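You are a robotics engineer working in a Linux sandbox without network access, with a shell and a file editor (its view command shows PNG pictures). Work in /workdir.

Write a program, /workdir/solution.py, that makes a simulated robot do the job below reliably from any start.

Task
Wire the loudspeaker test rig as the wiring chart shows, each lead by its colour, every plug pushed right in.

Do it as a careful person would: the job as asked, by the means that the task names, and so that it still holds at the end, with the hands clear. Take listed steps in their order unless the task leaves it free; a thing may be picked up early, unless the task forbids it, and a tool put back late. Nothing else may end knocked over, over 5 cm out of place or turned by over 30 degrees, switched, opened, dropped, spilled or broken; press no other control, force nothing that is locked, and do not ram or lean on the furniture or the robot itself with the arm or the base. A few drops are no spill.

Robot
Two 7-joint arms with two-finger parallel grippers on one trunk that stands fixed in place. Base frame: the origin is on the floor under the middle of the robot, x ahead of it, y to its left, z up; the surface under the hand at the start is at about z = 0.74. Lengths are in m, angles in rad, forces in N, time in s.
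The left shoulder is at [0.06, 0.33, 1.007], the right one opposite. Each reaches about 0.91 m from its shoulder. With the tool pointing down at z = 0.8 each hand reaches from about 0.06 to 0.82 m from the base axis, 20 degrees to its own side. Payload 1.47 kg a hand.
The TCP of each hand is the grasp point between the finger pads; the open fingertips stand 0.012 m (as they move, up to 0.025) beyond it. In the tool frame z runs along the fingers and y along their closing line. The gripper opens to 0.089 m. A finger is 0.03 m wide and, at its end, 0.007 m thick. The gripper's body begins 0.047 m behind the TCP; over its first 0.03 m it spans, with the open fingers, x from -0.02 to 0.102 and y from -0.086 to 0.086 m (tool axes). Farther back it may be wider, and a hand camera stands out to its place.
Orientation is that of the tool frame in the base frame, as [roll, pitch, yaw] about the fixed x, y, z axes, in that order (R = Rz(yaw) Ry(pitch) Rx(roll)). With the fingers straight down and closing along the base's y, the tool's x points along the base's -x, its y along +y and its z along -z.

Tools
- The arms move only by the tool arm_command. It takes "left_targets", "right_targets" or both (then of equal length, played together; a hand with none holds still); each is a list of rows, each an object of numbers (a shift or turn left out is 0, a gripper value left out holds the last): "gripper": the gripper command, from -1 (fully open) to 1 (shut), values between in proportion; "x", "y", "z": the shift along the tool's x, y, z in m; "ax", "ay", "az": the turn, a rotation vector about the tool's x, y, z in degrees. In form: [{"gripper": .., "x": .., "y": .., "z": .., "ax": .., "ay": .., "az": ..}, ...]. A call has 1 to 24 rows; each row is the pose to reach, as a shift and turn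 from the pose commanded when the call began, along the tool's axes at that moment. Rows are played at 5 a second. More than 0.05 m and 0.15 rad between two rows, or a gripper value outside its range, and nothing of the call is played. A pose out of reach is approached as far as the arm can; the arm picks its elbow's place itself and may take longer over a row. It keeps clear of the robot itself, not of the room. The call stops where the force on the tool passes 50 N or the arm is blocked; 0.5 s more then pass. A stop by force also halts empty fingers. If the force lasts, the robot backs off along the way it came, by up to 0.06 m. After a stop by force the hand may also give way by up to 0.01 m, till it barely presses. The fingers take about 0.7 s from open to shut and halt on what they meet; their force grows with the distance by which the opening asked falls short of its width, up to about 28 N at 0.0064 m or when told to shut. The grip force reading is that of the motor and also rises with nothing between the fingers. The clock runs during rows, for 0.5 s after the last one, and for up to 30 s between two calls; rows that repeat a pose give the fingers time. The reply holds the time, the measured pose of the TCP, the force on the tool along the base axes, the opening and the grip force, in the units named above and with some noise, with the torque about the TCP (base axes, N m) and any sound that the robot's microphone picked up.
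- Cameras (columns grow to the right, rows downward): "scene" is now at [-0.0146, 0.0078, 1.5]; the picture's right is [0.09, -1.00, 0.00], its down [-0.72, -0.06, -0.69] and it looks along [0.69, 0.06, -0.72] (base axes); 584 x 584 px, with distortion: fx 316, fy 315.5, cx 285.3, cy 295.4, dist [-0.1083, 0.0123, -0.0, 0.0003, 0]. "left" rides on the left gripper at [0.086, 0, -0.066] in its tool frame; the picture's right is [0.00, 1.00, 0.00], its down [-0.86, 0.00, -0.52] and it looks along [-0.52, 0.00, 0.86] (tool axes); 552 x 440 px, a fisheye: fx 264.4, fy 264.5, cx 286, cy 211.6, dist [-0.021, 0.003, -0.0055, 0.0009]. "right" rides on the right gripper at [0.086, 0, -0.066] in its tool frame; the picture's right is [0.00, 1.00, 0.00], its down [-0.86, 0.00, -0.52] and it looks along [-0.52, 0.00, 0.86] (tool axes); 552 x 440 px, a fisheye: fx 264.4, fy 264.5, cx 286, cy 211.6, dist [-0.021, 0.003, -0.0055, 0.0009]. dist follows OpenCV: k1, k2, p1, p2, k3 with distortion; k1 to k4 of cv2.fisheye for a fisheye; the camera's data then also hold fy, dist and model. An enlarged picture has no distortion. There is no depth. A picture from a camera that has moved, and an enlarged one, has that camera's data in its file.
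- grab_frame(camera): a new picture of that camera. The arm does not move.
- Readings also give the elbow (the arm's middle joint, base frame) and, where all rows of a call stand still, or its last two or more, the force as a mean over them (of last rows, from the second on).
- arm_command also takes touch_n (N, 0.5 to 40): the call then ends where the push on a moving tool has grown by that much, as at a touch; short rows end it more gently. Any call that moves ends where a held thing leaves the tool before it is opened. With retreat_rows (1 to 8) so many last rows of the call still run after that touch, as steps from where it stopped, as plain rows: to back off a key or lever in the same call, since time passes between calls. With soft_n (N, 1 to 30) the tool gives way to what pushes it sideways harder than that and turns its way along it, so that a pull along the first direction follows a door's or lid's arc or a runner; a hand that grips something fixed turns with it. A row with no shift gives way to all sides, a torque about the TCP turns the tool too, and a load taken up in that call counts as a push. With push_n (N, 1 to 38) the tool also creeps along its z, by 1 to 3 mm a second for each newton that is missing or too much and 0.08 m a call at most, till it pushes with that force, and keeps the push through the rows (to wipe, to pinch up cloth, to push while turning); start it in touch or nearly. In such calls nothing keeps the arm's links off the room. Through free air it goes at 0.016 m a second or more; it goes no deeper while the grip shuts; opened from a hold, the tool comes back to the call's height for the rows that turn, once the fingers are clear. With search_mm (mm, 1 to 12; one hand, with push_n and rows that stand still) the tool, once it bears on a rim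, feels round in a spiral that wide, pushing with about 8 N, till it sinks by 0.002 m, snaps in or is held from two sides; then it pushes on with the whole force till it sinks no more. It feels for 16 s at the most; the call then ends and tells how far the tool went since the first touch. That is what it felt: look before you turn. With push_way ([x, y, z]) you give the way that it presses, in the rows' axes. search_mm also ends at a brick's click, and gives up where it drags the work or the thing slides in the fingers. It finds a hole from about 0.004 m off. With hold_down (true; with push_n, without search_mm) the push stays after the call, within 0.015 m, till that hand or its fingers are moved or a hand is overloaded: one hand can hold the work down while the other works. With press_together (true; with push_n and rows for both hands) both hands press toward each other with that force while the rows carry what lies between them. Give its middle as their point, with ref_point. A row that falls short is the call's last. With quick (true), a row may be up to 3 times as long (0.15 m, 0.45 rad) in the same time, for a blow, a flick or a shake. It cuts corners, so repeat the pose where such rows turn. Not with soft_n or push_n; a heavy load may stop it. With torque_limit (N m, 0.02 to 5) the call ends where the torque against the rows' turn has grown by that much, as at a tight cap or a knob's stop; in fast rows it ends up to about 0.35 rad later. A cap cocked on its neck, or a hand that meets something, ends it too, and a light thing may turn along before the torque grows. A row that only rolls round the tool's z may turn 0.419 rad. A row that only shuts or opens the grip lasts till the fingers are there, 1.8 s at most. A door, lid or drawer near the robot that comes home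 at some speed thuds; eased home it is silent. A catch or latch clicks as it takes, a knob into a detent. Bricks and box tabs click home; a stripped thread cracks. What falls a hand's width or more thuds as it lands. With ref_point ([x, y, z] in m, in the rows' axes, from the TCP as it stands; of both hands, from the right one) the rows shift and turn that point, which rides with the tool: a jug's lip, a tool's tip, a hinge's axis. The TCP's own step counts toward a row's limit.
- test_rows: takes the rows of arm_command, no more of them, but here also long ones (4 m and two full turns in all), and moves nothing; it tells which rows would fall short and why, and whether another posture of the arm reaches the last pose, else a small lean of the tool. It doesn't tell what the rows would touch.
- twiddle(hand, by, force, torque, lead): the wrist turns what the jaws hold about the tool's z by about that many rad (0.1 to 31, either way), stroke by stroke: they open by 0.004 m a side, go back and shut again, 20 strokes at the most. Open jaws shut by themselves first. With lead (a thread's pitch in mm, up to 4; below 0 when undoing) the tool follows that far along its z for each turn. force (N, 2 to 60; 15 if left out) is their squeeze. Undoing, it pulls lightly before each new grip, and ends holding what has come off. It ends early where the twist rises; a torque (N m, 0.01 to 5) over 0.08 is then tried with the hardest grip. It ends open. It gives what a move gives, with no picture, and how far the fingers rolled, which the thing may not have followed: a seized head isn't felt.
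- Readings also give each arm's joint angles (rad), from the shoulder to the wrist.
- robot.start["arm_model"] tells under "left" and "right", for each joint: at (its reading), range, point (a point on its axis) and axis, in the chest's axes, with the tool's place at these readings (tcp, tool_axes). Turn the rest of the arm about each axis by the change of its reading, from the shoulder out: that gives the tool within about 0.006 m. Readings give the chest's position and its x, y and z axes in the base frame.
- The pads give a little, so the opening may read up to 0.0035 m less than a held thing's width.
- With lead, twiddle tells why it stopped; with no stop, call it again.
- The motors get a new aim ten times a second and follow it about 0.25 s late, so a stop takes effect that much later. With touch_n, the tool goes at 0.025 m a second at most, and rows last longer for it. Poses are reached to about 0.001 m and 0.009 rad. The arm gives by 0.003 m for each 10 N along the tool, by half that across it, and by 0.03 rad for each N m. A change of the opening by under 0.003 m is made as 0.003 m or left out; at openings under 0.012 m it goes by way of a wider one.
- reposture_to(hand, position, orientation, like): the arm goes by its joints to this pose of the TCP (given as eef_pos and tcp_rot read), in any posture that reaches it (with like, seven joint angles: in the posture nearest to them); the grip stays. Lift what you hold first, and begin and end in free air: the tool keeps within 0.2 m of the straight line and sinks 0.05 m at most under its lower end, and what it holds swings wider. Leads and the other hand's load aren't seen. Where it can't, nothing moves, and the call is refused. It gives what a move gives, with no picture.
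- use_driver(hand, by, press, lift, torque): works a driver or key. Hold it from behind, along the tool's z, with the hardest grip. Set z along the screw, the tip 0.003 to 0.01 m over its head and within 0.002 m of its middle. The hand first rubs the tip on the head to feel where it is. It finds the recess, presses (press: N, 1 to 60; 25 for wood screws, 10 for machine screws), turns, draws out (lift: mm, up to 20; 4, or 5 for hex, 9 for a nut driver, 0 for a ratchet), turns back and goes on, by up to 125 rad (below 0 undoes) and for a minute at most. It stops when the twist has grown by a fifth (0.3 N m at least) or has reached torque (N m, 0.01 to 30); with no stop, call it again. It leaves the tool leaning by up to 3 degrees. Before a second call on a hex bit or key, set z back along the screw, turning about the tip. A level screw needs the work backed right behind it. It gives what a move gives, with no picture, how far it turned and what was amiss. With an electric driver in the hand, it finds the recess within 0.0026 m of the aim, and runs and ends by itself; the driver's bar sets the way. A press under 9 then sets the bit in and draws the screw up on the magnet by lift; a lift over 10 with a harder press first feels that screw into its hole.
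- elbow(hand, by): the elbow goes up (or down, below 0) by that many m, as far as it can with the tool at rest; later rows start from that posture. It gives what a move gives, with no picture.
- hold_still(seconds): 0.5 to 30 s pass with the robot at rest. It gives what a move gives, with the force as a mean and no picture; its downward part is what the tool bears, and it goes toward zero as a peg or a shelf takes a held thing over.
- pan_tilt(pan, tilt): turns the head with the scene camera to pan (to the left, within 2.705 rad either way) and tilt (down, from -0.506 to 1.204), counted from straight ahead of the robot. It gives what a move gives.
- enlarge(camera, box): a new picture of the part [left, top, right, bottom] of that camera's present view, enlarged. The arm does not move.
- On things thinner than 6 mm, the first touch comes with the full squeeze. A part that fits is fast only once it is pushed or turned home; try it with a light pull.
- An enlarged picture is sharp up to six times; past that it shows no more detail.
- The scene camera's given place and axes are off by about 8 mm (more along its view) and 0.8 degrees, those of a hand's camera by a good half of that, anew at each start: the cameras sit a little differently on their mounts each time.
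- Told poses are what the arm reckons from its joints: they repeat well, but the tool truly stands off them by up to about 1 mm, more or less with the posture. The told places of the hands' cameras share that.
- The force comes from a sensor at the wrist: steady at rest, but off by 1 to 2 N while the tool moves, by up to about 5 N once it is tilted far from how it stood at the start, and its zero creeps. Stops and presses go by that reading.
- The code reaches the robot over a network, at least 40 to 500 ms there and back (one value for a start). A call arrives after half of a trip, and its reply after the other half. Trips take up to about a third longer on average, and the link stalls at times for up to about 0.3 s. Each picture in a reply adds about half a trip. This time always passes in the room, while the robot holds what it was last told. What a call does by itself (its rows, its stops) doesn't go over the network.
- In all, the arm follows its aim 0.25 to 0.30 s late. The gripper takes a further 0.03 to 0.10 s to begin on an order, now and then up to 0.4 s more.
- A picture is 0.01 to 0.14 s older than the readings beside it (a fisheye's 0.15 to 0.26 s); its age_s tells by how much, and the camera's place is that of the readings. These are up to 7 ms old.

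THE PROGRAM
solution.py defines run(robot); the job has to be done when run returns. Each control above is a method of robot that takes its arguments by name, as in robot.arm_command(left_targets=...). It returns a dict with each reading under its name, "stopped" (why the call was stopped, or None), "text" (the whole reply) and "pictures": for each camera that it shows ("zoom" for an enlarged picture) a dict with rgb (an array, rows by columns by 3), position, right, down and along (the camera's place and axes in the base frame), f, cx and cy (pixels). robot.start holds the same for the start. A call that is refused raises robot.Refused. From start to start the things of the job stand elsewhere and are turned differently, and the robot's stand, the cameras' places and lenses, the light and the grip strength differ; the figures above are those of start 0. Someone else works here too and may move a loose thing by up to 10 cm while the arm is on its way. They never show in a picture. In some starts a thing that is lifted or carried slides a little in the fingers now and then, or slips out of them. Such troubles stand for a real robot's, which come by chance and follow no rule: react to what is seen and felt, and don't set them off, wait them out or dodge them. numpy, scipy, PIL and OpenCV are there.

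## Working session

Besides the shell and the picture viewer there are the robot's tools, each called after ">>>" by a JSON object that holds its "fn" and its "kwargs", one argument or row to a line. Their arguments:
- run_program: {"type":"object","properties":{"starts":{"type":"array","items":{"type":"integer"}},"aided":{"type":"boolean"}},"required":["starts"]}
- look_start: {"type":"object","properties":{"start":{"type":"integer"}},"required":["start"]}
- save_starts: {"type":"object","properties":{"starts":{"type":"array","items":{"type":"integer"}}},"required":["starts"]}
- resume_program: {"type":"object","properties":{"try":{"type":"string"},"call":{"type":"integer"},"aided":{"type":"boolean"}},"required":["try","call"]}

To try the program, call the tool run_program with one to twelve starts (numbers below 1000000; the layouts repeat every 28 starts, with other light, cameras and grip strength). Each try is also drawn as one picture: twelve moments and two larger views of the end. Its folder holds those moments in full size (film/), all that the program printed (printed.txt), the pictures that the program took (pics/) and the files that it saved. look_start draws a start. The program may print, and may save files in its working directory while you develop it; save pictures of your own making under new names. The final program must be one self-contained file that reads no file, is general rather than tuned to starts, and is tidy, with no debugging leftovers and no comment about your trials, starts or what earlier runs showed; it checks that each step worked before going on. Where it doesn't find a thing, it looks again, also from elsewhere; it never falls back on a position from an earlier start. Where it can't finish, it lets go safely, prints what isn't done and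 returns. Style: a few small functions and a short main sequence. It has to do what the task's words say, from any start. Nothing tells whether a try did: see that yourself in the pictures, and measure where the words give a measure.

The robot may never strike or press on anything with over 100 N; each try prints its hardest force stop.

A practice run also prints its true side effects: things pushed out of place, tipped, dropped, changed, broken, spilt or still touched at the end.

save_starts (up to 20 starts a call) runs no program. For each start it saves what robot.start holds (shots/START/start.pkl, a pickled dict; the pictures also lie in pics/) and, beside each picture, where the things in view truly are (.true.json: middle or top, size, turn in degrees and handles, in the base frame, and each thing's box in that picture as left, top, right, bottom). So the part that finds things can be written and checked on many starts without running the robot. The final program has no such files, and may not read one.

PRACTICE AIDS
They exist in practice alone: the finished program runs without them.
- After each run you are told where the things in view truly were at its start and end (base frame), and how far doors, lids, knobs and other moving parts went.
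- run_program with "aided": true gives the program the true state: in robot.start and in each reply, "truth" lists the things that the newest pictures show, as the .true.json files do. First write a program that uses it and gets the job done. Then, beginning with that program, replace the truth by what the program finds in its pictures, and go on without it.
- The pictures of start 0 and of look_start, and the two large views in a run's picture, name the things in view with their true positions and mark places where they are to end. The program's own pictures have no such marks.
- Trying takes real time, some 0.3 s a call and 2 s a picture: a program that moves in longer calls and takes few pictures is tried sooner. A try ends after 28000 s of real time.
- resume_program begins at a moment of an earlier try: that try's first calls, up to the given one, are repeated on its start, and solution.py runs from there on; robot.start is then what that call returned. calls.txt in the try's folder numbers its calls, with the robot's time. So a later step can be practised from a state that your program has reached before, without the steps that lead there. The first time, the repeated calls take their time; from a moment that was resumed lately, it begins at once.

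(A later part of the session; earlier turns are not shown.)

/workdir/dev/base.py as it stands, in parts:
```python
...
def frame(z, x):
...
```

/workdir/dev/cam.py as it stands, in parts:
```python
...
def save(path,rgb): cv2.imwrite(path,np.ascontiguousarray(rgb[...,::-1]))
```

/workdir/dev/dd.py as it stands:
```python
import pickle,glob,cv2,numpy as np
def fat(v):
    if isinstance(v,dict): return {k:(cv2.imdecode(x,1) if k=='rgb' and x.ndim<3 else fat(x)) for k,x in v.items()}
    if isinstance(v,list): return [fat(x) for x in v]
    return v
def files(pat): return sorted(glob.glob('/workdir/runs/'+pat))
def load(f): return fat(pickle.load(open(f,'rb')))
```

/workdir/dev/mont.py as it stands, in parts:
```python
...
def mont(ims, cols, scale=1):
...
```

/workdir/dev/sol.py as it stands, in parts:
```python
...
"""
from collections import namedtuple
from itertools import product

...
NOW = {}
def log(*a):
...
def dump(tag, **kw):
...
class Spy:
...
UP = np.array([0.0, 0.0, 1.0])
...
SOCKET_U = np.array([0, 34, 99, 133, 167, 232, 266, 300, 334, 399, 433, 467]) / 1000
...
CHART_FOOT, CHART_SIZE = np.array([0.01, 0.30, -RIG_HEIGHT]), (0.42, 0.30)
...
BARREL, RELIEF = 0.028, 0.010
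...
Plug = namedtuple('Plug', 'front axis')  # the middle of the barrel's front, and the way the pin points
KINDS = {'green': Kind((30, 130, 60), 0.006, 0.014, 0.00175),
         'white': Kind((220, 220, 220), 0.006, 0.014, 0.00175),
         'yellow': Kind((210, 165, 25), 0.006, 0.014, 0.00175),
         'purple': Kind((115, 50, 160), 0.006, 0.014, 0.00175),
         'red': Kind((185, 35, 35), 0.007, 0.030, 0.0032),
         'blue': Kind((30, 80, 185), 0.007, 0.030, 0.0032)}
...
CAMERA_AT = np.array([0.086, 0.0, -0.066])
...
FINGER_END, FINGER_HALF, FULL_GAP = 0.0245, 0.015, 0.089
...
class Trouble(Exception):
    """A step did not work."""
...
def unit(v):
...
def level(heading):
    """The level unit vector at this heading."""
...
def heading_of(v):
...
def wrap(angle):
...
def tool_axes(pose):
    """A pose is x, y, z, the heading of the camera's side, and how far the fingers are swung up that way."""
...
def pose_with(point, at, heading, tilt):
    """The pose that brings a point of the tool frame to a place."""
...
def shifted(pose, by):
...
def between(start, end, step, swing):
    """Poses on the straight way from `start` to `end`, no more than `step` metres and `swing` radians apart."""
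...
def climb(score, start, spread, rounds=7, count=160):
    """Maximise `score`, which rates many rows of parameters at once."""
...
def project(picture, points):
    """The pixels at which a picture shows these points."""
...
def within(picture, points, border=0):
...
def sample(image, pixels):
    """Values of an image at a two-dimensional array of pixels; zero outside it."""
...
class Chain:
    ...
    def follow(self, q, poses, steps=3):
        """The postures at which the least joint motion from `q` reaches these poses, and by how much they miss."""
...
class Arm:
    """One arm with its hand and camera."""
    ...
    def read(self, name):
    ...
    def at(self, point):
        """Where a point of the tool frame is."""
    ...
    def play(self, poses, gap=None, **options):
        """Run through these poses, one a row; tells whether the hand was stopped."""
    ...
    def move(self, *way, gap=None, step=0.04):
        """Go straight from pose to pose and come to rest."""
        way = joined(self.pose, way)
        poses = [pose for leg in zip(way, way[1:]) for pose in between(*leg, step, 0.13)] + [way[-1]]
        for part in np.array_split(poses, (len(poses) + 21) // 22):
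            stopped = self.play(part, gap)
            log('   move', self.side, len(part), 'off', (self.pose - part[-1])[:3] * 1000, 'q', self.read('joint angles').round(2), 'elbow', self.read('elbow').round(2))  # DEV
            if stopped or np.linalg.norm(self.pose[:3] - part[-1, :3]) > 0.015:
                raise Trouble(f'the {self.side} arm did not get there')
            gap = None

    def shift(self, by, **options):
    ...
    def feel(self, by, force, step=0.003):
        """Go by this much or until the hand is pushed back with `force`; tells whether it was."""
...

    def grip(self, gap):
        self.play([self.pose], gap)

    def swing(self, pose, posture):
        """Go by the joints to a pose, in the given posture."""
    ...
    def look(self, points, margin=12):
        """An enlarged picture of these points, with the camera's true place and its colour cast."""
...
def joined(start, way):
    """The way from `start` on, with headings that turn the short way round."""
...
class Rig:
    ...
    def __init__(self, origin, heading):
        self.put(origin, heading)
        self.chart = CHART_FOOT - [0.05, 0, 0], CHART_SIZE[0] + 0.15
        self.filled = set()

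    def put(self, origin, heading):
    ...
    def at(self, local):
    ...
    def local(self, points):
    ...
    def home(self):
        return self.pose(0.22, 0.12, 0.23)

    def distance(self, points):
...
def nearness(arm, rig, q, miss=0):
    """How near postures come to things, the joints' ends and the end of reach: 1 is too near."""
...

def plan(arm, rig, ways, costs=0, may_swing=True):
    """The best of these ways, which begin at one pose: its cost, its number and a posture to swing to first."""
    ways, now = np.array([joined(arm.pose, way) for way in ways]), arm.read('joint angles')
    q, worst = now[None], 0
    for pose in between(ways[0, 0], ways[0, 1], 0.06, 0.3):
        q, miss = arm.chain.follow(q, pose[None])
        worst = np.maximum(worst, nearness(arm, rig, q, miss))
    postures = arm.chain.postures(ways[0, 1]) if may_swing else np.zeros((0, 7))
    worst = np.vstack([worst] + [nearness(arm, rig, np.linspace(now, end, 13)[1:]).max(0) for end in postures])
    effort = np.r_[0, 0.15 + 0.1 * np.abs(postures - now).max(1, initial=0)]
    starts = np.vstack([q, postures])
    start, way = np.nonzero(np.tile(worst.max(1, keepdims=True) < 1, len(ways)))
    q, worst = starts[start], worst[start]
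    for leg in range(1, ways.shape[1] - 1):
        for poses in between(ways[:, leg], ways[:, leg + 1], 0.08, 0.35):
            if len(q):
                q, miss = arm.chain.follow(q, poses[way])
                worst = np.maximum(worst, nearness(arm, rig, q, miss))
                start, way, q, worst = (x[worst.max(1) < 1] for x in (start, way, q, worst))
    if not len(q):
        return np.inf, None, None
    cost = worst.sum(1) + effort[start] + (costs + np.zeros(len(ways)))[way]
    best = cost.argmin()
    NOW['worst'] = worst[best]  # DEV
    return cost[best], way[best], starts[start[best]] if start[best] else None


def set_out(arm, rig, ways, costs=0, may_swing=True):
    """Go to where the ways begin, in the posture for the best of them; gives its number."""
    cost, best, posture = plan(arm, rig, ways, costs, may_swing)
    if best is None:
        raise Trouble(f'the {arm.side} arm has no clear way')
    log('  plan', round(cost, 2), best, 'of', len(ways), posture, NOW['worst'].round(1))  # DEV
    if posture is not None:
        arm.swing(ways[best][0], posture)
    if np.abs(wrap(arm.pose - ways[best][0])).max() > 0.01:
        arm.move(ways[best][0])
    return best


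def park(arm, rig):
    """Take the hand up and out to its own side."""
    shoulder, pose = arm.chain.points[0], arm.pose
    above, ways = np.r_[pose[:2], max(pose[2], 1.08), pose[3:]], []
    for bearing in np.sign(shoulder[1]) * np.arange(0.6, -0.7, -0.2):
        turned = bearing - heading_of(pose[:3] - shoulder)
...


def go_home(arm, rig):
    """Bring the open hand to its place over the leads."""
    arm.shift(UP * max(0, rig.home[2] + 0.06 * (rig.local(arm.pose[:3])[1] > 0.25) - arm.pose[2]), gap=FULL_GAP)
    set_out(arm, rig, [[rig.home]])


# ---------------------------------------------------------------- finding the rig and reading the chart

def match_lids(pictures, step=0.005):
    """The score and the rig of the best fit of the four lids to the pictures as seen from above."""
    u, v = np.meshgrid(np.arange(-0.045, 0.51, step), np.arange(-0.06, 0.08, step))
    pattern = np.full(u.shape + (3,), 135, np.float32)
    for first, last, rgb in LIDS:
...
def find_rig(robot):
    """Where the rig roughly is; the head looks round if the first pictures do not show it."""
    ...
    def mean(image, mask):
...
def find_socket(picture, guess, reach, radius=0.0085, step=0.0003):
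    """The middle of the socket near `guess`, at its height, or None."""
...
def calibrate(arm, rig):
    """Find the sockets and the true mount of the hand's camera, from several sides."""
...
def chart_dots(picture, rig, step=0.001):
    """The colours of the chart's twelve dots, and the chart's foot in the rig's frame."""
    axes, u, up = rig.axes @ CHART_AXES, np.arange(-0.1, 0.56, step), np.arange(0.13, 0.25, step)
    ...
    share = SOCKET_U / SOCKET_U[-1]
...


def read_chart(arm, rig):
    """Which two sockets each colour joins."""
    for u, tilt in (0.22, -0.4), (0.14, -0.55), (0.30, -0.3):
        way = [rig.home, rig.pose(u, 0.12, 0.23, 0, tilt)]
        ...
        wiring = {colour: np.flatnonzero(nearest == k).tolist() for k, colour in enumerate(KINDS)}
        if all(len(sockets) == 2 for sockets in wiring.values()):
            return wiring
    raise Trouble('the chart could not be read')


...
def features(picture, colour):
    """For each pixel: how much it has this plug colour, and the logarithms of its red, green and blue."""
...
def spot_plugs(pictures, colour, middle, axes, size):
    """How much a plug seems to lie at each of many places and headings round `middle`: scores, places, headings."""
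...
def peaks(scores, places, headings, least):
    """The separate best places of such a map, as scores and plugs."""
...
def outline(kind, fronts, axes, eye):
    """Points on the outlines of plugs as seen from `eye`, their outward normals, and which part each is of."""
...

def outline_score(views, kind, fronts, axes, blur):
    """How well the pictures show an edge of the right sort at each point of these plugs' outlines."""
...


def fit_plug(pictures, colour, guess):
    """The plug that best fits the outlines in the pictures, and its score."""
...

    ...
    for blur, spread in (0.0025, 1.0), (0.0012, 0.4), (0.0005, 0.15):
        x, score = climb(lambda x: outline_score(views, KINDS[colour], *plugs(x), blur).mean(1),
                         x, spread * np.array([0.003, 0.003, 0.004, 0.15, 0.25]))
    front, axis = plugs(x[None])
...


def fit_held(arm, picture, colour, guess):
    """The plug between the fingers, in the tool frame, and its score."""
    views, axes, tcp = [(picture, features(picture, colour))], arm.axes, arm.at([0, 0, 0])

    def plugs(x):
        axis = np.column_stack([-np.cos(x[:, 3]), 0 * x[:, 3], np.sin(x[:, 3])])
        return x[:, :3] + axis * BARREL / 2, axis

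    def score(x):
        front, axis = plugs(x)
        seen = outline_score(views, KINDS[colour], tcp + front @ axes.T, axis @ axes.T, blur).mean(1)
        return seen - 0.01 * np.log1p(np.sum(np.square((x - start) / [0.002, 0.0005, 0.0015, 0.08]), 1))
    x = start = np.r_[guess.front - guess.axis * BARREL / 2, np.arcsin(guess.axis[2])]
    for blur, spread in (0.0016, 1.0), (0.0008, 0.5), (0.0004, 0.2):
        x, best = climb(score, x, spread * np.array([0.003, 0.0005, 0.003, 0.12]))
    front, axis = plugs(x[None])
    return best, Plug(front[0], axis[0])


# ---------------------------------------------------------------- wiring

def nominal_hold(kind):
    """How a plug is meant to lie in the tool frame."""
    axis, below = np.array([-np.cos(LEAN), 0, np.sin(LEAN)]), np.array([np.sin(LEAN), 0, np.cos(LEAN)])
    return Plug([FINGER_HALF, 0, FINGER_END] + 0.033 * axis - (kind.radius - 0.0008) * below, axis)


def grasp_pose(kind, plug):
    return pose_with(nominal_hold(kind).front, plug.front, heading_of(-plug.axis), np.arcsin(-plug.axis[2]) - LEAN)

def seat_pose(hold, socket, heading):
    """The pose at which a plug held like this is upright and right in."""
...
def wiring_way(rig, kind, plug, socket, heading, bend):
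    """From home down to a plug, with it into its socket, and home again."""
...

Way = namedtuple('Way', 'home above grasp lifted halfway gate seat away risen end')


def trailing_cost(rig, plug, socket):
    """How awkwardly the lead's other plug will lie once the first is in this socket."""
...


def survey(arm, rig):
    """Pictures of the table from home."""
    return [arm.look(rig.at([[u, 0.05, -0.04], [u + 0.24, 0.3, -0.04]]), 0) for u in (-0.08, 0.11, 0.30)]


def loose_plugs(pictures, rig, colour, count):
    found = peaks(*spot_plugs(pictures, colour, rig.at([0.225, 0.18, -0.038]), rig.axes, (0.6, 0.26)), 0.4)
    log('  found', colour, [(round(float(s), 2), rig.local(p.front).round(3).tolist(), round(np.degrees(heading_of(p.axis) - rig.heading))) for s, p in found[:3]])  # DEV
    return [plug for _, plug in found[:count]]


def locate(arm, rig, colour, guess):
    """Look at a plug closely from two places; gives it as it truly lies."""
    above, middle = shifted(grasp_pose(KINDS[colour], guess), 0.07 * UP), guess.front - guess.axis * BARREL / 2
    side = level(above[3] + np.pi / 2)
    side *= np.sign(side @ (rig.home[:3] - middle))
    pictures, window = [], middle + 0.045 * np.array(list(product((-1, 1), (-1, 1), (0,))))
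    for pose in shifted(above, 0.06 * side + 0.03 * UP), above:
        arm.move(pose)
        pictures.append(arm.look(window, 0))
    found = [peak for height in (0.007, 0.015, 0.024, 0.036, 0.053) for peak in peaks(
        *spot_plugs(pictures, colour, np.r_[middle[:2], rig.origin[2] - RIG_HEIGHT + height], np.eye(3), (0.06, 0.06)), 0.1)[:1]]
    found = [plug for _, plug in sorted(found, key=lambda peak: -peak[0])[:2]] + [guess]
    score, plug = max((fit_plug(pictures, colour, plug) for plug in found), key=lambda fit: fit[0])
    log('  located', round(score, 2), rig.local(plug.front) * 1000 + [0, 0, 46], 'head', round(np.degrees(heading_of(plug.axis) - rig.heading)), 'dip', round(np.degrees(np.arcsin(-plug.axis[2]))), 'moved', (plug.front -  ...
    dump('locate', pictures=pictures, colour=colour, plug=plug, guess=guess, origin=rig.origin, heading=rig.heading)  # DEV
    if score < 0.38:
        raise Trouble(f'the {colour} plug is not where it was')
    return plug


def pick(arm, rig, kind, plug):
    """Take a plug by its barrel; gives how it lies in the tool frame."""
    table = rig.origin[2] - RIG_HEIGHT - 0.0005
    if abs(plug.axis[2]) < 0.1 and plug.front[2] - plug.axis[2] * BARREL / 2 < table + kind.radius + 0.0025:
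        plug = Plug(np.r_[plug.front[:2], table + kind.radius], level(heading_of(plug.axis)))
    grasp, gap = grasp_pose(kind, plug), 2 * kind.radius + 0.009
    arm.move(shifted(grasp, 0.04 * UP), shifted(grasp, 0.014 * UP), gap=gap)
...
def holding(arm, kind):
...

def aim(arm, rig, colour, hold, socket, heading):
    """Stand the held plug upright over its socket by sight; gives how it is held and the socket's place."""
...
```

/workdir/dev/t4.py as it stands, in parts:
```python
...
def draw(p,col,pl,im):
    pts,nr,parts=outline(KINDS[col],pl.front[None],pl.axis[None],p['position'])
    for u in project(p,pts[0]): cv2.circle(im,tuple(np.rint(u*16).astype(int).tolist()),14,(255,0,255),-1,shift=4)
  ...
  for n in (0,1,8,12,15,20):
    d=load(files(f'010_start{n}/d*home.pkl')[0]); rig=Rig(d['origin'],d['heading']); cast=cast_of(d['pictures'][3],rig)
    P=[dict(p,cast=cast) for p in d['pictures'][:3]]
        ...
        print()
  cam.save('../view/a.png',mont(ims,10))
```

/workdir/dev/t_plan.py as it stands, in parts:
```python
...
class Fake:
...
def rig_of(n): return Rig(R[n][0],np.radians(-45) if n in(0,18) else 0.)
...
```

View /workdir/view/a.png

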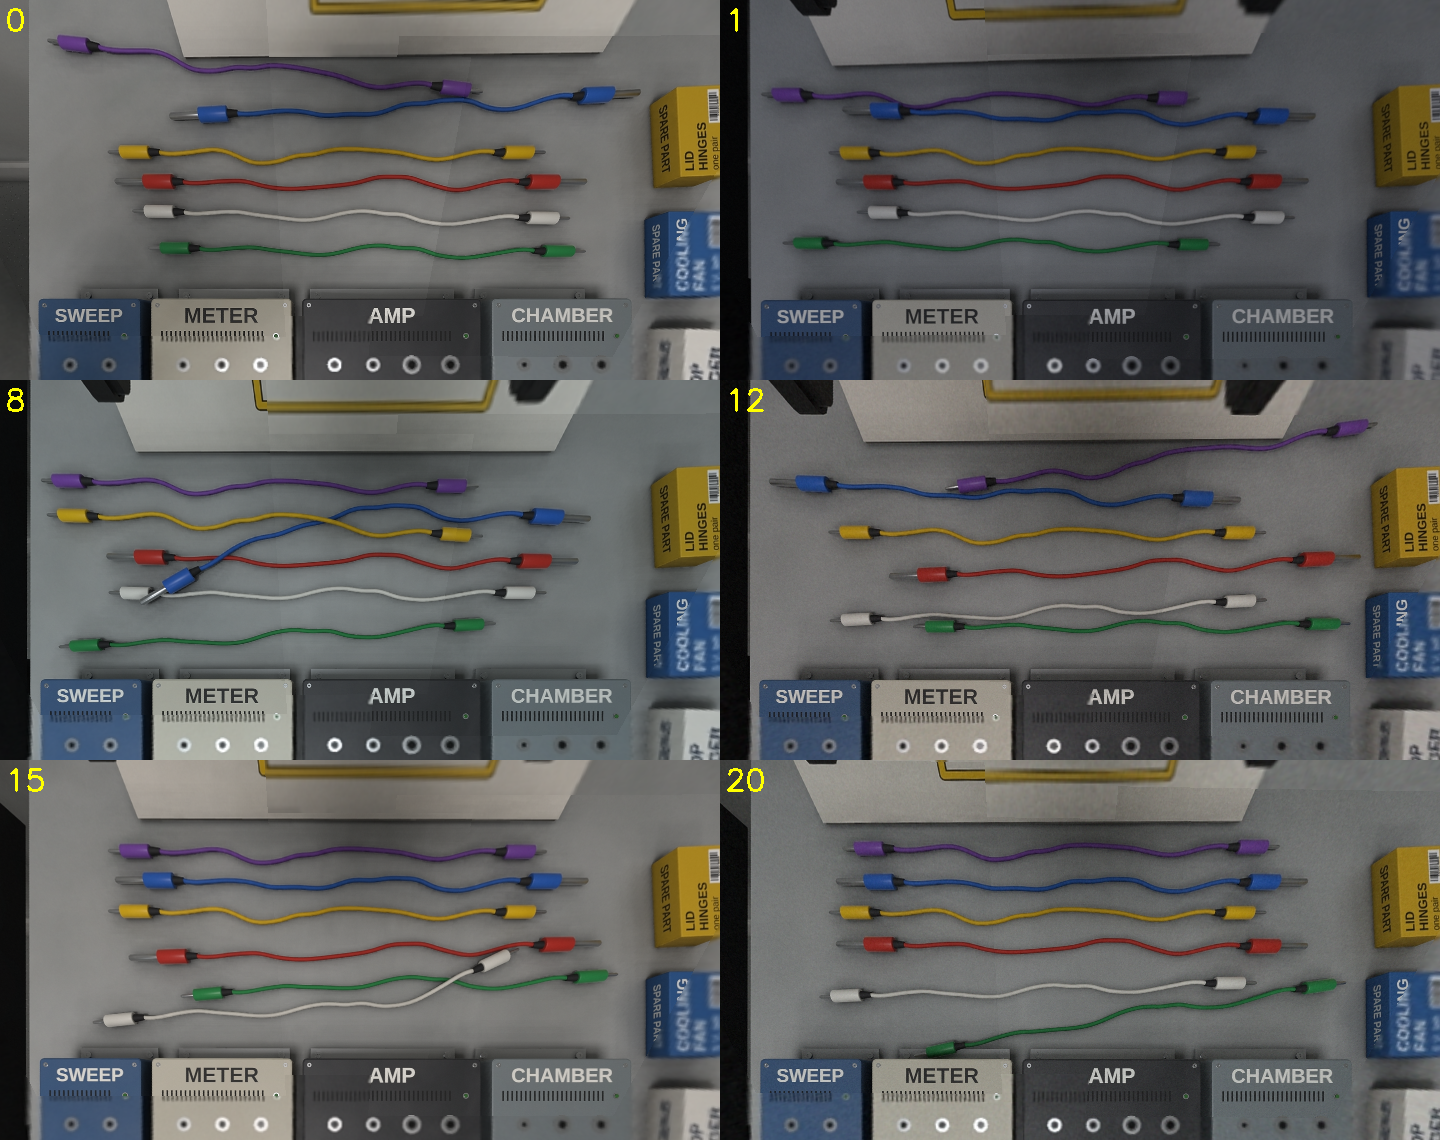

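```bash
cd /workdir/dev; cat > t9.py <<'E'
from t4 import *
import sys
def shape_score(picture, kind, fronts, axes):
    image = np.log(cv2.GaussianBlur(picture['rgb'].astype(np.float32), (0, 0), 1.3) + 8)
    points, normals, parts = outline(kind, fronts, axes, picture['position'])
    inside, outside = (sample(image, project(picture, points + sign * 0.0004 * normals)) for sign in (-1, 1))
    step = inside - outside
    size = np.linalg.norm(step, axis=2)
    soft = size / (size + 0.25)
    return np.column_stack([np.tanh(step[:, parts == 'neck'].max(2) / 1.0).mean(1), np.tanh(-step[:, parts == 'relief'].max(2) / 0.6).mean(1), soft[:, parts == 'front'].mean(1), soft[:, parts == 'barrel'].mean(1)])
ims=[]
for f in files(sys.argv[1]):
    d=load(f); p=d['pictures'][0]; im=p['rgb'].copy(); kind=KINDS[d['colour']]
    hs=np.arange(-0.003,kind.pin,0.0002); fr=d['socket']+hs[:,None]*UP; ax=np.tile(-UP,(len(hs),1))
    T=shape_score(p,kind,fr,ax); s=T@[.35,.15,.25,.25]; k=s.argmax()
    pl=Plug(fr[k],-UP); im=np.uint8(255*(im/255)**0.7); draw(p,d['colour'],pl,im)
    u=project(p,d['socket']+0.02*UP); im=cv2.getRectSubPix(im,(170,420),tuple(u))
    for j,tx in enumerate([f.split('/')[-1][:4]+' %.2f'%s[k],'%.1f (%.1f)'%(hs[k]*1000,d['height']*1000),' '.join('%.1f'%v for v in T[k])]):
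        cv2.putText(im,tx,(3,16+18*j),0,0.55,(255,255,0),2)
    ims.append(im)
cam.save('../view/a.png',mont(ims,11))
E
python3 t9.py '011_start*/d*_seat.pkl'
```

```text
(no output)
```

View /workdir/view/a.png

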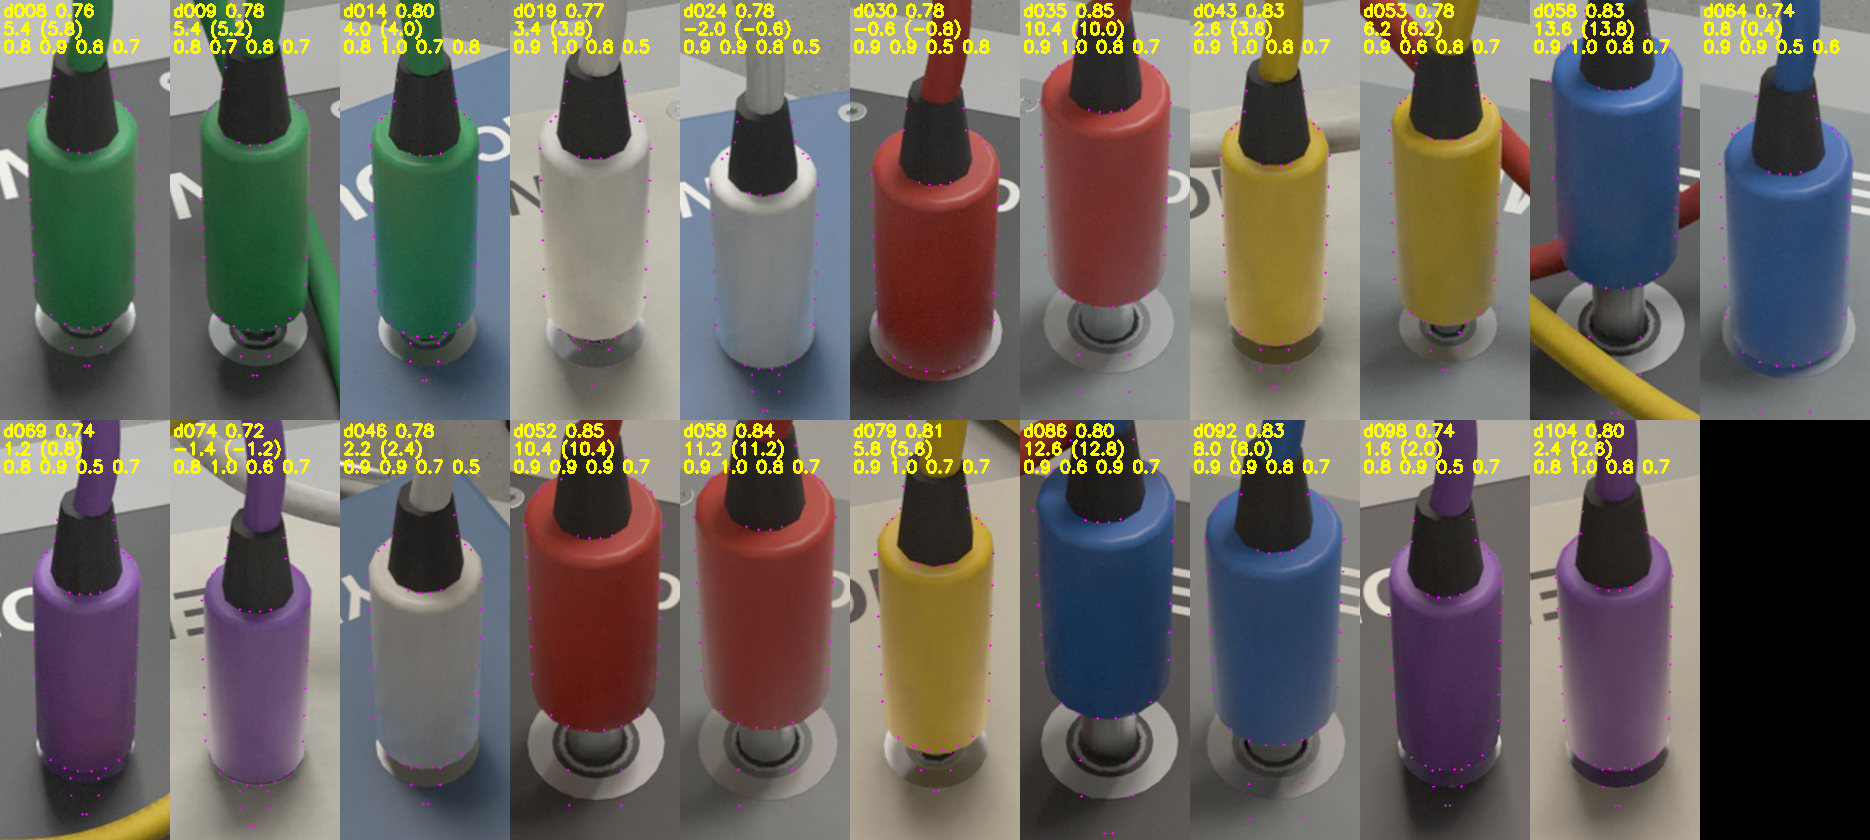

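```bash
cd /workdir/dev; python3 - <<'E'
import re
def sub(path, old, new):
    s=open(path).read(); assert old in s, (path, old); open(path,'w').write(s.replace(old,new,1))
sub('src/00_head.py','from collections import namedtuple','from collections import Counter, namedtuple')
# plugs
s=open('src/50_plugs.py').read()
i=s.index('def outline_score'); j=s.index('def fit_plug'); k=s.index('def fit_held')
s=s[:i]+'''def outline_steps(picture, image, kind, fronts, axes, blur):
    """By how much the image is higher inside these plugs' outlines than outside, and the part at each point."""
    points, normals, parts = outline(kind, fronts, axes, picture['position'])
    inside, outside = (sample(image, project(picture, points + sign * blur * normals)) for sign in (-1, 1))
    return (inside - outside) * within(picture, points)[..., None], parts


def lying_score(picture, image, kind, fronts, axes, blur):
    """How well the picture shows these plugs from the side, where their colour stands out."""
    step, parts = outline_steps(picture, image, kind, fronts, axes, blur)
    tint, light, any_edge = step[..., 0], step[..., 1:].mean(2), np.linalg.norm(step[..., 1:], axis=2)
    return np.select([parts == 'relief', parts == 'pin'], [np.tanh(-light / 0.5), np.tanh(any_edge / 0.5)],
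                     0.7 * np.tanh(1.2 * tint) + 0.3 * np.tanh(any_edge / 0.8)).mean(1)


def upright_score(picture, image, kind, fronts, axes, also):
    """How well the picture shows these plugs from behind: by the relief, the front's edge and one more part."""
    step, parts = outline_steps(picture, image[..., 1:], kind, fronts, axes, 0.00035)
    edge = np.linalg.norm(step, axis=2)
    edge /= edge + 0.25
    return (0.27 * np.tanh(step[:, parts == 'neck'].max(2)).mean(1) + 0.33 * edge[:, parts == 'front'].mean(1)
            + 0.12 * np.tanh(-step[:, parts == 'relief'].max(2) / 0.6).mean(1) + 0.28 * edge[:, parts == also].mean(1))


'''+s[j:k].replace("""        x, score = climb(lambda x: outline_score(views, KINDS[colour], *plugs(x), blur).mean(1),
""","""        x, score = climb(lambda x: np.mean([lying_score(*view, KINDS[colour], *plugs(x), blur) for view in views], 0),
""")+'''def fit_held(arm, picture, colour, guess):
    """The score and the plug between the fingers, which may have slid along its axis or turned, in the tool frame."""
    image, axes, tcp = features(picture, colour), arm.axes, arm.pose[:3]

    def plugs(x):
        slide, aside, lean = x[:, :1], x[:, 1:2], x[:, 2] + np.arcsin(guess.axis[2])
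        axis = np.column_stack([-np.cos(lean), 0 * lean, np.sin(lean)])
        middle = (guess.front + (slide - BARREL / 2) * guess.axis) * [1, 0, 1] + aside * [0, 1, 0]
        return middle + axis * BARREL / 2, axis

    def score(x):
        front, axis = plugs(x)
        seen = upright_score(picture, image, KINDS[colour], tcp + front @ axes.T, axis @ axes.T, 'pin')
        return seen - 0.02 * np.log1p(np.sum(np.square(x / [0.003, 0.001, 0.06]), 1))
    grid = np.array(list(product(np.arange(-0.01, 0.01, 0.0004), (-0.0008, 0, 0.0008), np.arange(-0.25, 0.25, 0.01))))
    x, best = climb(score, grid[score(grid).argmax()], [0.0003, 0.0004, 0.008], 5)
    front, axis = plugs(x[None])
    return best, Plug(front[0], axis[0])


def standing(picture, colour, place):
    """By how much a plug stands proud in the socket at this place, or None if none is seen there."""
    heights = np.arange(-0.003, KINDS[colour].pin, 0.0002)
    fronts, axes = place + heights[:, None] * UP, np.tile(-UP, (len(heights), 1))
    scores = upright_score(picture, features(picture, colour), KINDS[colour], fronts, axes, 'barrel')
    log('  standing', colour, round(heights[scores.argmax()] * 1000, 1), round(scores.max(), 2))  # DEV
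    dump('seat', pictures=[picture], colour=colour, socket=place, height=heights[scores.argmax()])  # DEV
    return heights[scores.argmax()] if scores.max() > 0.5 else None
'''
open('src/50_plugs.py','w').write(s)
# arm
sub('src/20_arm.py','''    def grip(self, gap):''','''    def nudge(self, by):
        """Ask for a small shift, whatever the hand is pressed against; tells whether something snapped in."""
        if self.play([shifted(self.pose, by)] * 2):
            raise Trouble(f'the {self.side} hand was stopped')
        return 'snap' in str(self.reading.get('heard'))

    def grip(self, gap):''')
sub('src/20_arm.py','''            stopped = self.play(part, gap)
            log('   move', self.side, len(part), 'off', (self.pose - part[-1])[:3] * 1000, 'q', self.read('joint angles').round(2), 'elbow', self.read('elbow').round(2))  # DEV
''','''            q = self.read('joint angles')[None]  # DEV
            for pose in part: q = self.chain.follow(q, pose[None])[0]  # DEV
            stopped = self.play(part, gap)
            log('   move', self.side, len(part), 'off', ((self.pose - part[-1])[:3] * 1000).round(1), 'q', self.read('joint angles').round(2), 'elbow', self.read('elbow').round(2), 'unforeseen', np.abs(q[0] - self.read('joint angles')).max().round(2), 'near', NOW['near'](self))  # DEV
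''')
# rig
sub('src/30_rig.py','''        self.filled = set()
''','''        self.filled, self.home_u = set(), 0.22
''')
sub('src/30_rig.py','''        return self.pose(0.22, 0.12, 0.23)
''','''        return self.pose(self.home_u, 0.12, 0.23)
''')
s=open('src/30_rig.py').read()
i=s.index('def plan(')
s=s[:i]+'''def plan(arm, rig, ways, costs=0, may_swing=True):
    """The best of these ways, which begin at one pose: its number and a posture to swing to first."""
    ways, now = np.array([joined(arm.pose, way) for way in ways]), arm.read('joint angles')
    q, worst, limit = now[None], 0, np.maximum(1, 1.1 * nearness(arm, rig, now[None]))
    for pose in between(ways[0, 0], ways[0, 1], 0.06, 0.3):
        q, miss = arm.chain.follow(q, pose[None])
        worst = np.maximum(worst, nearness(arm, rig, q, miss))
    postures = arm.chain.postures(ways[0, 1]) if may_swing else np.zeros((0, 7))
    worst = np.vstack([worst] + [nearness(arm, rig, np.linspace(now, end, 13)[1:]).max(0) for end in postures])
    effort = np.r_[0, 0.15 + 0.1 * np.abs(postures - now).max(1, initial=0)]
    starts = np.vstack([q, postures])
    start, way = np.nonzero(np.tile(np.all(worst < limit, 1, keepdims=True), len(ways)))
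    q, worst = starts[start], worst[start]
    for leg in range(1, ways.shape[1] - 1):
        for poses in between(ways[:, leg], ways[:, leg + 1], 0.06, 0.3):
            if len(q):
                q, miss = arm.chain.follow(q, poses[way])
                worst = np.maximum(worst, nearness(arm, rig, q, miss))
                start, way, q, worst = (x[np.all(worst < limit, 1)] for x in (start, way, q, worst))
    if not len(q):
        raise Trouble(f'the {arm.side} arm has no clear way')
    cost = worst.sum(1) + effort[start] + (costs + np.zeros(len(ways)))[way]
    best = cost.argmin()
    log('  plan', cost[best].round(2), way[best], 'of', len(ways), 'swing' * bool(start[best]), {k: v for k, v in enumerate(worst[best].round(1).tolist()) if v > 0.1})  # DEV
    NOW['cost'] = cost[best], worst[best]  # DEV
    return way[best], starts[start[best]] if start[best] else None


def set_out(arm, rig, ways, costs=0, may_swing=True):
    """Go to where the ways begin, in a posture that suits the best of them; gives its number."""
    best, posture = plan(arm, rig, ways, costs, may_swing)
    if posture is not None:
        arm.swing(ways[best][0], posture)
        best, _ = plan(arm, rig, ways, costs, may_swing=False)
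    if np.abs(wrap(arm.pose - ways[best][0])).max() > 0.01:
        arm.move(ways[best][0])
    return best


'''+s[s.index('def park('):s.index('def go_home(')]+'''def go_home(arm, rig):
    """Bring the open hand to its place over the leads, where the upper arm leans out a little."""
    while np.linalg.norm(rig.home[:2] - arm.chain.points[0, :2]) < 0.54:
        rig.home_u += 0.01
    rise = rig.home[2] + 0.06 * (rig.local(arm.pose[:3])[1] > 0.25) - arm.pose[2]
    if rise > 0.01:
        ways = [[arm.pose, shifted(arm.pose, rise * (UP + share * rig.axes[:, 1]))] for share in (0, -0.3, 0.3)]
        arm.move(ways[set_out(arm, rig, ways, np.arange(3), may_swing=False)][1])
    set_out(arm, rig, [[rig.home]])
    if arm.read('finger_gap') < 0.08:
        arm.grip(FULL_GAP)
'''
open('src/30_rig.py','w').write(s)
# chart
sub('src/40_survey.py',"for u, tilt in (0.22, -0.4), (0.14, -0.55), (0.30, -0.3):","for u, tilt in (0.22, -0.8), (0.14, -0.6), (0.30, -0.6), (0.22, -0.3):")
sub('src/40_survey.py',"""        if all(len(sockets) == 2 for sockets in wiring.values()):
""","""        if all(len(sockets) == 2 for sockets in wiring.values()):
            rig.chart = np.r_[rig.local(places[[0, -1]])[:, 0].mean() - 0.225, CHART_FOOT[1:]], 0.45
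""")
sub('src/40_survey.py','''"""The colours of the chart's twelve dots, and the chart's foot in the rig's frame."""''','''"""The colours and the places of the chart's twelve dots."""''')
sub('src/40_survey.py','''"""Which two sockets each colour joins."""''','''"""Which two sockets each colour joins; also notes where the chart stands."""''')
s=open('src/60_work.py').read()
locate=s[s.index('def locate('):s.index('def aim(')]
open('src/60_choose.py','w').write('''# ---------------------------------------------------------------- choosing the next plug and its way

Job = namedtuple('Job', 'colour plug socket other')
Way = namedtuple('Way', 'home above grasp lifted halfway gate seat away risen end')


'''+s[s.index('def nominal_hold('):s.index('Way = namedtuple')]+'''def wiring_ways(rig, job):
    """The ways on which a job may be done, and what speaks against each."""
    choices = list(product(np.radians(np.arange(-45, 61, 15)), (-0.5, 0.3)))
    ways = [wiring_way(rig, KINDS[job.colour], job.plug, job.socket, *choice) for choice in choices]
    trailing = 0 if job.other is None else trailing_cost(rig, job.other, job.socket)
    return ways, np.array([0.3 * abs(heading) + trailing for heading, _ in choices])


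'''+s[s.index('def trailing_cost('):s.index('def survey(')]+'''def survey(arm, rig):
    """Pictures of the table and the boxes."""
    return [arm.look(rig.at([[u, 0.02, -0.04], [u + 0.26, 0.33, -0.04]]), 0) for u in (-0.09, 0.12, 0.33)]


def loose_plugs(pictures, rig, colour, count):
    """Up to `count` plugs that lie behind the boxes, or else on them or before them."""
    found = []
    for v, w, depth in (0.205, -0.038, 0.3), (0.008, 0.008, 0.1), (-0.095, -0.038, 0.1):
        if len(found) < count:
            found += [(score, plug) for score, plug in peaks(
                *spot_plugs(pictures, colour, rig.at([0.245, v, w]), rig.axes, (0.66, depth)), 0.4)
                if all(np.linalg.norm((plug.front - rig.sockets[i])[:2]) > 0.012 for i in rig.filled)]
    log('  found', colour, [(round(float(s), 2), (rig.local(p.front) * 1000).round()[:2].tolist(), round(np.degrees(heading_of(p.axis) - rig.heading))) for s, p in found[:3]])  # DEV
    return [plug for _, plug in found[:count]]


def choose(arm, rig, wiring, failures):
    """Look round, choose the next job and take up a posture for it."""
    pictures, jobs = survey(arm, rig), []
    dump('survey', pictures=pictures, origin=rig.origin, heading=rig.heading)  # DEV
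    for colour, sockets in wiring.items():
        sockets = [socket for socket in sockets if socket not in rig.filled]
        plugs = loose_plugs(pictures, rig, colour, len(sockets))
        for (k, plug), socket in product(enumerate(plugs), sockets):
            cost = 3 * failures[colour] + 2 * failures[colour, socket] + 10 * len(sockets)
            cost += 30 * np.mean([rig.local(p.front)[1] for p in plugs])
            jobs.append((cost, Job(colour, plug, socket, plugs[1 - k] if len(plugs) == 2 else None)))
    jobs.sort(key=lambda job: job[0])
    for first in range(0, len(jobs), 4):
        options = [(job, way, cost + more) for cost, job in jobs[first:first + 4]
                   for way, more in zip(*wiring_ways(rig, job))]
        some, ways, costs = zip(*options)
        with suppress(Trouble):
            return some[set_out(arm, rig, ways, np.array(costs))]
    raise Trouble('no plug was found within reach')
''')
open('src/70_work.py','w').write('''# ---------------------------------------------------------------- wiring

'''+locate+'''def put_back(arm, kind, way):
    """Lay the held plug down where it was taken, by the way it came."""
    if arm.read('finger_gap') > 0.003:
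        back = np.array([way.gate, way.halfway, way.lifted])
        back = back[np.linalg.norm(wrap(back - arm.pose) * [1, 1, 1, 0.1, 0.1], axis=1).argmin():]
        arm.shift(UP * max(0, back[0, 2] - arm.pose[2]), step=0.01)
        arm.move(*back, shifted(way.grasp, 0.025 * UP), step=0.03)
        arm.feel(-0.025 * UP, 4)
    arm.grip(2 * kind.radius + 0.009)


def aim(arm, rig, job, hold, heading):
    """Look at the held plug over its socket; gives how it is held and the socket's place."""
    kind, place = KINDS[job.colour], rig.sockets[job.socket]
    arm.move(shifted(seat_pose(hold, place, heading), (kind.pin + 0.022) * UP), step=0.02)
    picture = arm.look([arm.at(hold.front - 0.04 * hold.axis), place], 16)
    score, seen = fit_held(arm, picture, job.colour, hold)
    ring = find_socket(picture, place, 0.002, 0.0075, 0.0002)
    log('  aim', round(score, 2), (seen.front * 1000).round(1), 'lean', round(np.degrees(np.arcsin(seen.axis[2])), 1), 'moved', ((seen.front - hold.front) * 1000).round(1), 'ring', round(float(NOW['ring']), 2), None if ring is None else ((ring - place) * 1000).round(1)[:2], arm.read('finger_gap'))  # DEV
    dump('aim', pictures=[picture], colour=job.colour, hold=hold, seen=seen, tcp=arm.pose[:3], axes=arm.axes, socket=place, ring=ring)  # DEV
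    if score < 0.55 or not holding(arm, kind):
        raise Trouble(f'the {job.colour} plug has slipped in the fingers')
    return seen, place if ring is None else ring


def approach(arm, kind, hold, place, heading):
    """Lead the pin to the hole along the line of sight, on which its place is least sure; gives the force at rest."""
    tip = hold.front + (kind.pin - 0.6 * kind.pin_radius) * hold.axis
    pose = pose_with(tip, place, heading, np.arccos(hold.axis[2]))
    sight = tool_axes(pose) @ unit(tip - CAMERA_AT)
    arm.move(shifted(pose, -0.009 * sight), step=0.01)
    rest = arm.read('force')
    for along in np.arange(-0.004, 0.0061, 0.002):
        arm.nudge(place + along * sight - arm.at(tip))
        log('   sight', round(along * 1000), ((arm.at(tip) - place - along * sight) * 1000).round(1), (arm.read('force') - rest).round(1))  # DEV
        if np.linalg.norm(arm.read('force') - rest) > 1.2:
            break
    return rest


def press(arm, rest, lowest, most):
    """Push down in steps, giving way sideways, to a height or a force; tells whether the plug snapped in."""
    snapped = False
    for _ in range(20):
        force = arm.read('force') - rest
        if arm.pose[2] < lowest or force[2] > (8 if snapped else most):
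            break
        snapped |= arm.nudge(force * [0.0005, 0.0005, 0] - 0.003 * UP)
        log('   press', round((arm.pose[2] - lowest) * 1000, 1), (arm.read('force') - rest).round(1), snapped)  # DEV
    return snapped


def let_go(arm, rest, gap):
    arm.nudge(0.0006 * (arm.read('force') - rest))
    arm.grip(gap)


def insert(arm, rig, job, hold, heading):
    """Push the held plug into its socket and let go; gives the socket's place and whether it snapped in."""
    kind = KINDS[job.colour]
    for _ in range(3):
        hold, place = aim(arm, rig, job, hold, heading)
        rest = approach(arm, kind, hold, place, heading)
        seated, touched = seat_pose(hold, place, heading)[2], arm.pose[2]
        snapped = press(arm, rest, seated + kind.pin - 0.007, 11)
        depth = seated + kind.pin - arm.pose[2]
        log('  enter touch', round((seated + kind.pin - touched) * 1000, 1), 'depth', round(depth * 1000, 1), (arm.read('force') - rest).round(1))  # DEV
        if snapped or depth + touched - arm.pose[2] > 0.0065:
            snapped = snapped or press(arm, rest, seated - 0.003, 34)
            log('  pushed', snapped, round((arm.pose[2] - seated) * 1000, 1), (arm.read('force') - rest).round(1))  # DEV
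            let_go(arm, rest, 2 * kind.radius + 0.007)
            return place, snapped
        dump('rim', pictures=[arm.look([arm.at(hold.front - 0.04 * hold.axis), place], 16)], colour=job.colour, hold=hold, seen=hold, tcp=arm.pose[:3], axes=arm.axes, socket=place, ring=place)  # DEV
        arm.shift(0.015 * UP, step=0.005)
    raise Trouble(f'the {job.colour} plug did not enter its socket')


def push_shoulder(arm, kind, place, proud, heading):
    """Take a standing plug by its relief and push on the barrel's end; tells whether it snapped in."""
    hold = nominal_hold(kind)
    hold = Plug(hold.front + (BARREL - 0.003) * hold.axis - [0, 0, 0.005], hold.axis)
    seat = seat_pose(hold, place, heading)
    before, above = arm.pose, shifted(seat, (proud + 0.003) * UP)
    arm.move(shifted(above, -0.03 * level(heading)), above, gap=0.02, step=0.015)
    rest = arm.read('force')
    arm.grip(0)
    snapped = arm.read('finger_gap') > 0.004 and press(arm, rest, seat[2] - 0.004, 36)
    log('  shoulder', snapped, arm.read('finger_gap'), round((arm.pose[2] - seat[2]) * 1000, 1), (arm.read('force') - rest).round(1))  # DEV
    let_go(arm, rest, 0.02)
    arm.move(shifted(arm.pose, -0.03 * level(heading)), before, step=0.015)
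    return snapped


def see_home(arm, job, place, snapped, heading):
    """Make sure that the plug is right in; tells whether it stands in its socket at all."""
    for pushes in range(3):
        proud = standing(arm.look([place, place + 0.05 * UP], 16), job.colour, place)
        if proud is None or proud < (0.003 if snapped else 0.0015 * pushes) or pushes == 2:
            return snapped or proud is not None
        snapped = push_shoulder(arm, KINDS[job.colour], place, proud, heading)


def plug_in(arm, rig, job):
    """Take the job's plug to its socket, from home and back there."""
    kind, job = KINDS[job.colour], job._replace(plug=locate(arm, rig, job.colour, job.plug))
    ways, costs = wiring_ways(rig, job)
    way = ways[set_out(arm, rig, [way[1:] for way in ways], costs, may_swing=False)]
    log('  way heading', round(np.degrees(way.seat[3] - rig.home[3])), 'bend', round(way.halfway[3] - way.seat[3], 1))  # DEV
    try:
        hold = pick(arm, rig, kind, job.plug)
        arm.move(way.lifted, way.halfway, way.gate, step=0.03)
        place, snapped = insert(arm, rig, job, hold, way.seat[3])
    except Trouble:
        put_back(arm, kind, way)
        raise
    arm.move(way.away, step=0.02)
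    if see_home(arm, job, place, snapped, way.seat[3]):
        rig.filled.add(job.socket)
    arm.move(way.risen, way.end)


def wire(arm, rig, wiring):
    failures = Counter()
    while len(rig.filled) < len(SOCKET_U) and failures['all'] < 8:
        job = None
        try:
            job = choose(arm, rig, wiring, failures)
            log('>>', job.colour, (rig.local(job.plug.front) * 1000).round()[:2], 'socket', job.socket)  # DEV
            plug_in(arm, rig, job)
        except Trouble as trouble:
            log('TROUBLE', trouble)  # DEV
            failures.update(['all'] + ([job.colour, (job.colour, job.socket)] if job else []))
        go_home(arm, rig)
        NOW['hook']()  # DEV


def run(robot):
    robot = Spy(robot)  # DEV
    rig = find_rig(robot)
    NOW['near'] = lambda arm: nearness(arm, rig, arm.read('joint angles')[None]).max().round(1)  # DEV
    NOW['hook'] = lambda: None  # DEV
    left, right = Arm(robot, 'left'), Arm(robot, 'right')
    arm, idle = (right, left) if rig.heading < -0.4 else (left, right)
    park(idle, rig)
    go_home(arm, rig)
    calibrate(arm, rig)
    wiring = read_chart(arm, rig)
    log(wiring, 'STATE', arm.side, arm.mount_error.tolist(), arm.cast.tolist(), rig.origin.tolist(), rig.heading, rig.chart[0].tolist())  # DEV
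    wire(arm, rig, wiring)
    log('END', sorted(rig.filled))  # DEV
''')
sub('src/00_head.py','from itertools import product','from contextlib import suppress\nfrom itertools import product')
E
rm src/60_work.py; python3 build.py lib; cat > t10.py <<'E'
from t_plan import *
import sol
sol.NOW['near']=lambda a:0
for n in range(28):
    f=Fake(n); rig=rig_of(n); L,Rr=Arm(f,'left'),Arm(f,'right')
    arm,idle=(Rr,L) if n in(0,18) else (L,Rr)
    sol.log=lambda *a:None
    try:
        park(idle,rig); go_home(arm,rig)
        for u, tilt in (0.22, -0.8), (0.14, -0.6), (0.30, -0.6), (0.22, -0.3):
            way = [rig.home, rig.pose(u, 0.12, 0.23, 0, tilt)]
            set_out(arm, rig, [way])
        print(n,round(rig.home_u,2),arm.read('joint angles')[1].round(2),end='; ')
    except Trouble as e: print(n,e)
E
python3 t10.py; python3 build.py
```

```text
0 0.22 0.46; 1 0.25 0.22; 2 0.28 0.47; 3 0.27 0.48; 4 0.28 0.48; 5 0.25 0.24; 6 0.27 0.47; 7 0.26 0.24; 8 0.25 0.23; 9 0.26 0.5; 10 0.29 0.49; 11 0.25 0.48; 12 0.25 0.26; 13 0.28 0.49; 14 0.28 0.5; 15 0.3 0.36; 16 0.28 0.48; 17 0.31 0.38; 18 0.36 0.26; 19 0.24 0.47; 20 0.3 0.37; 21 0.25 0.24; 22 0.24 0.26; 23 0.29 0.47; 24 0.25 0.29; 25 0.28 0.47; 26 0.28 0.49; 27 0.24 0.48; 
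```

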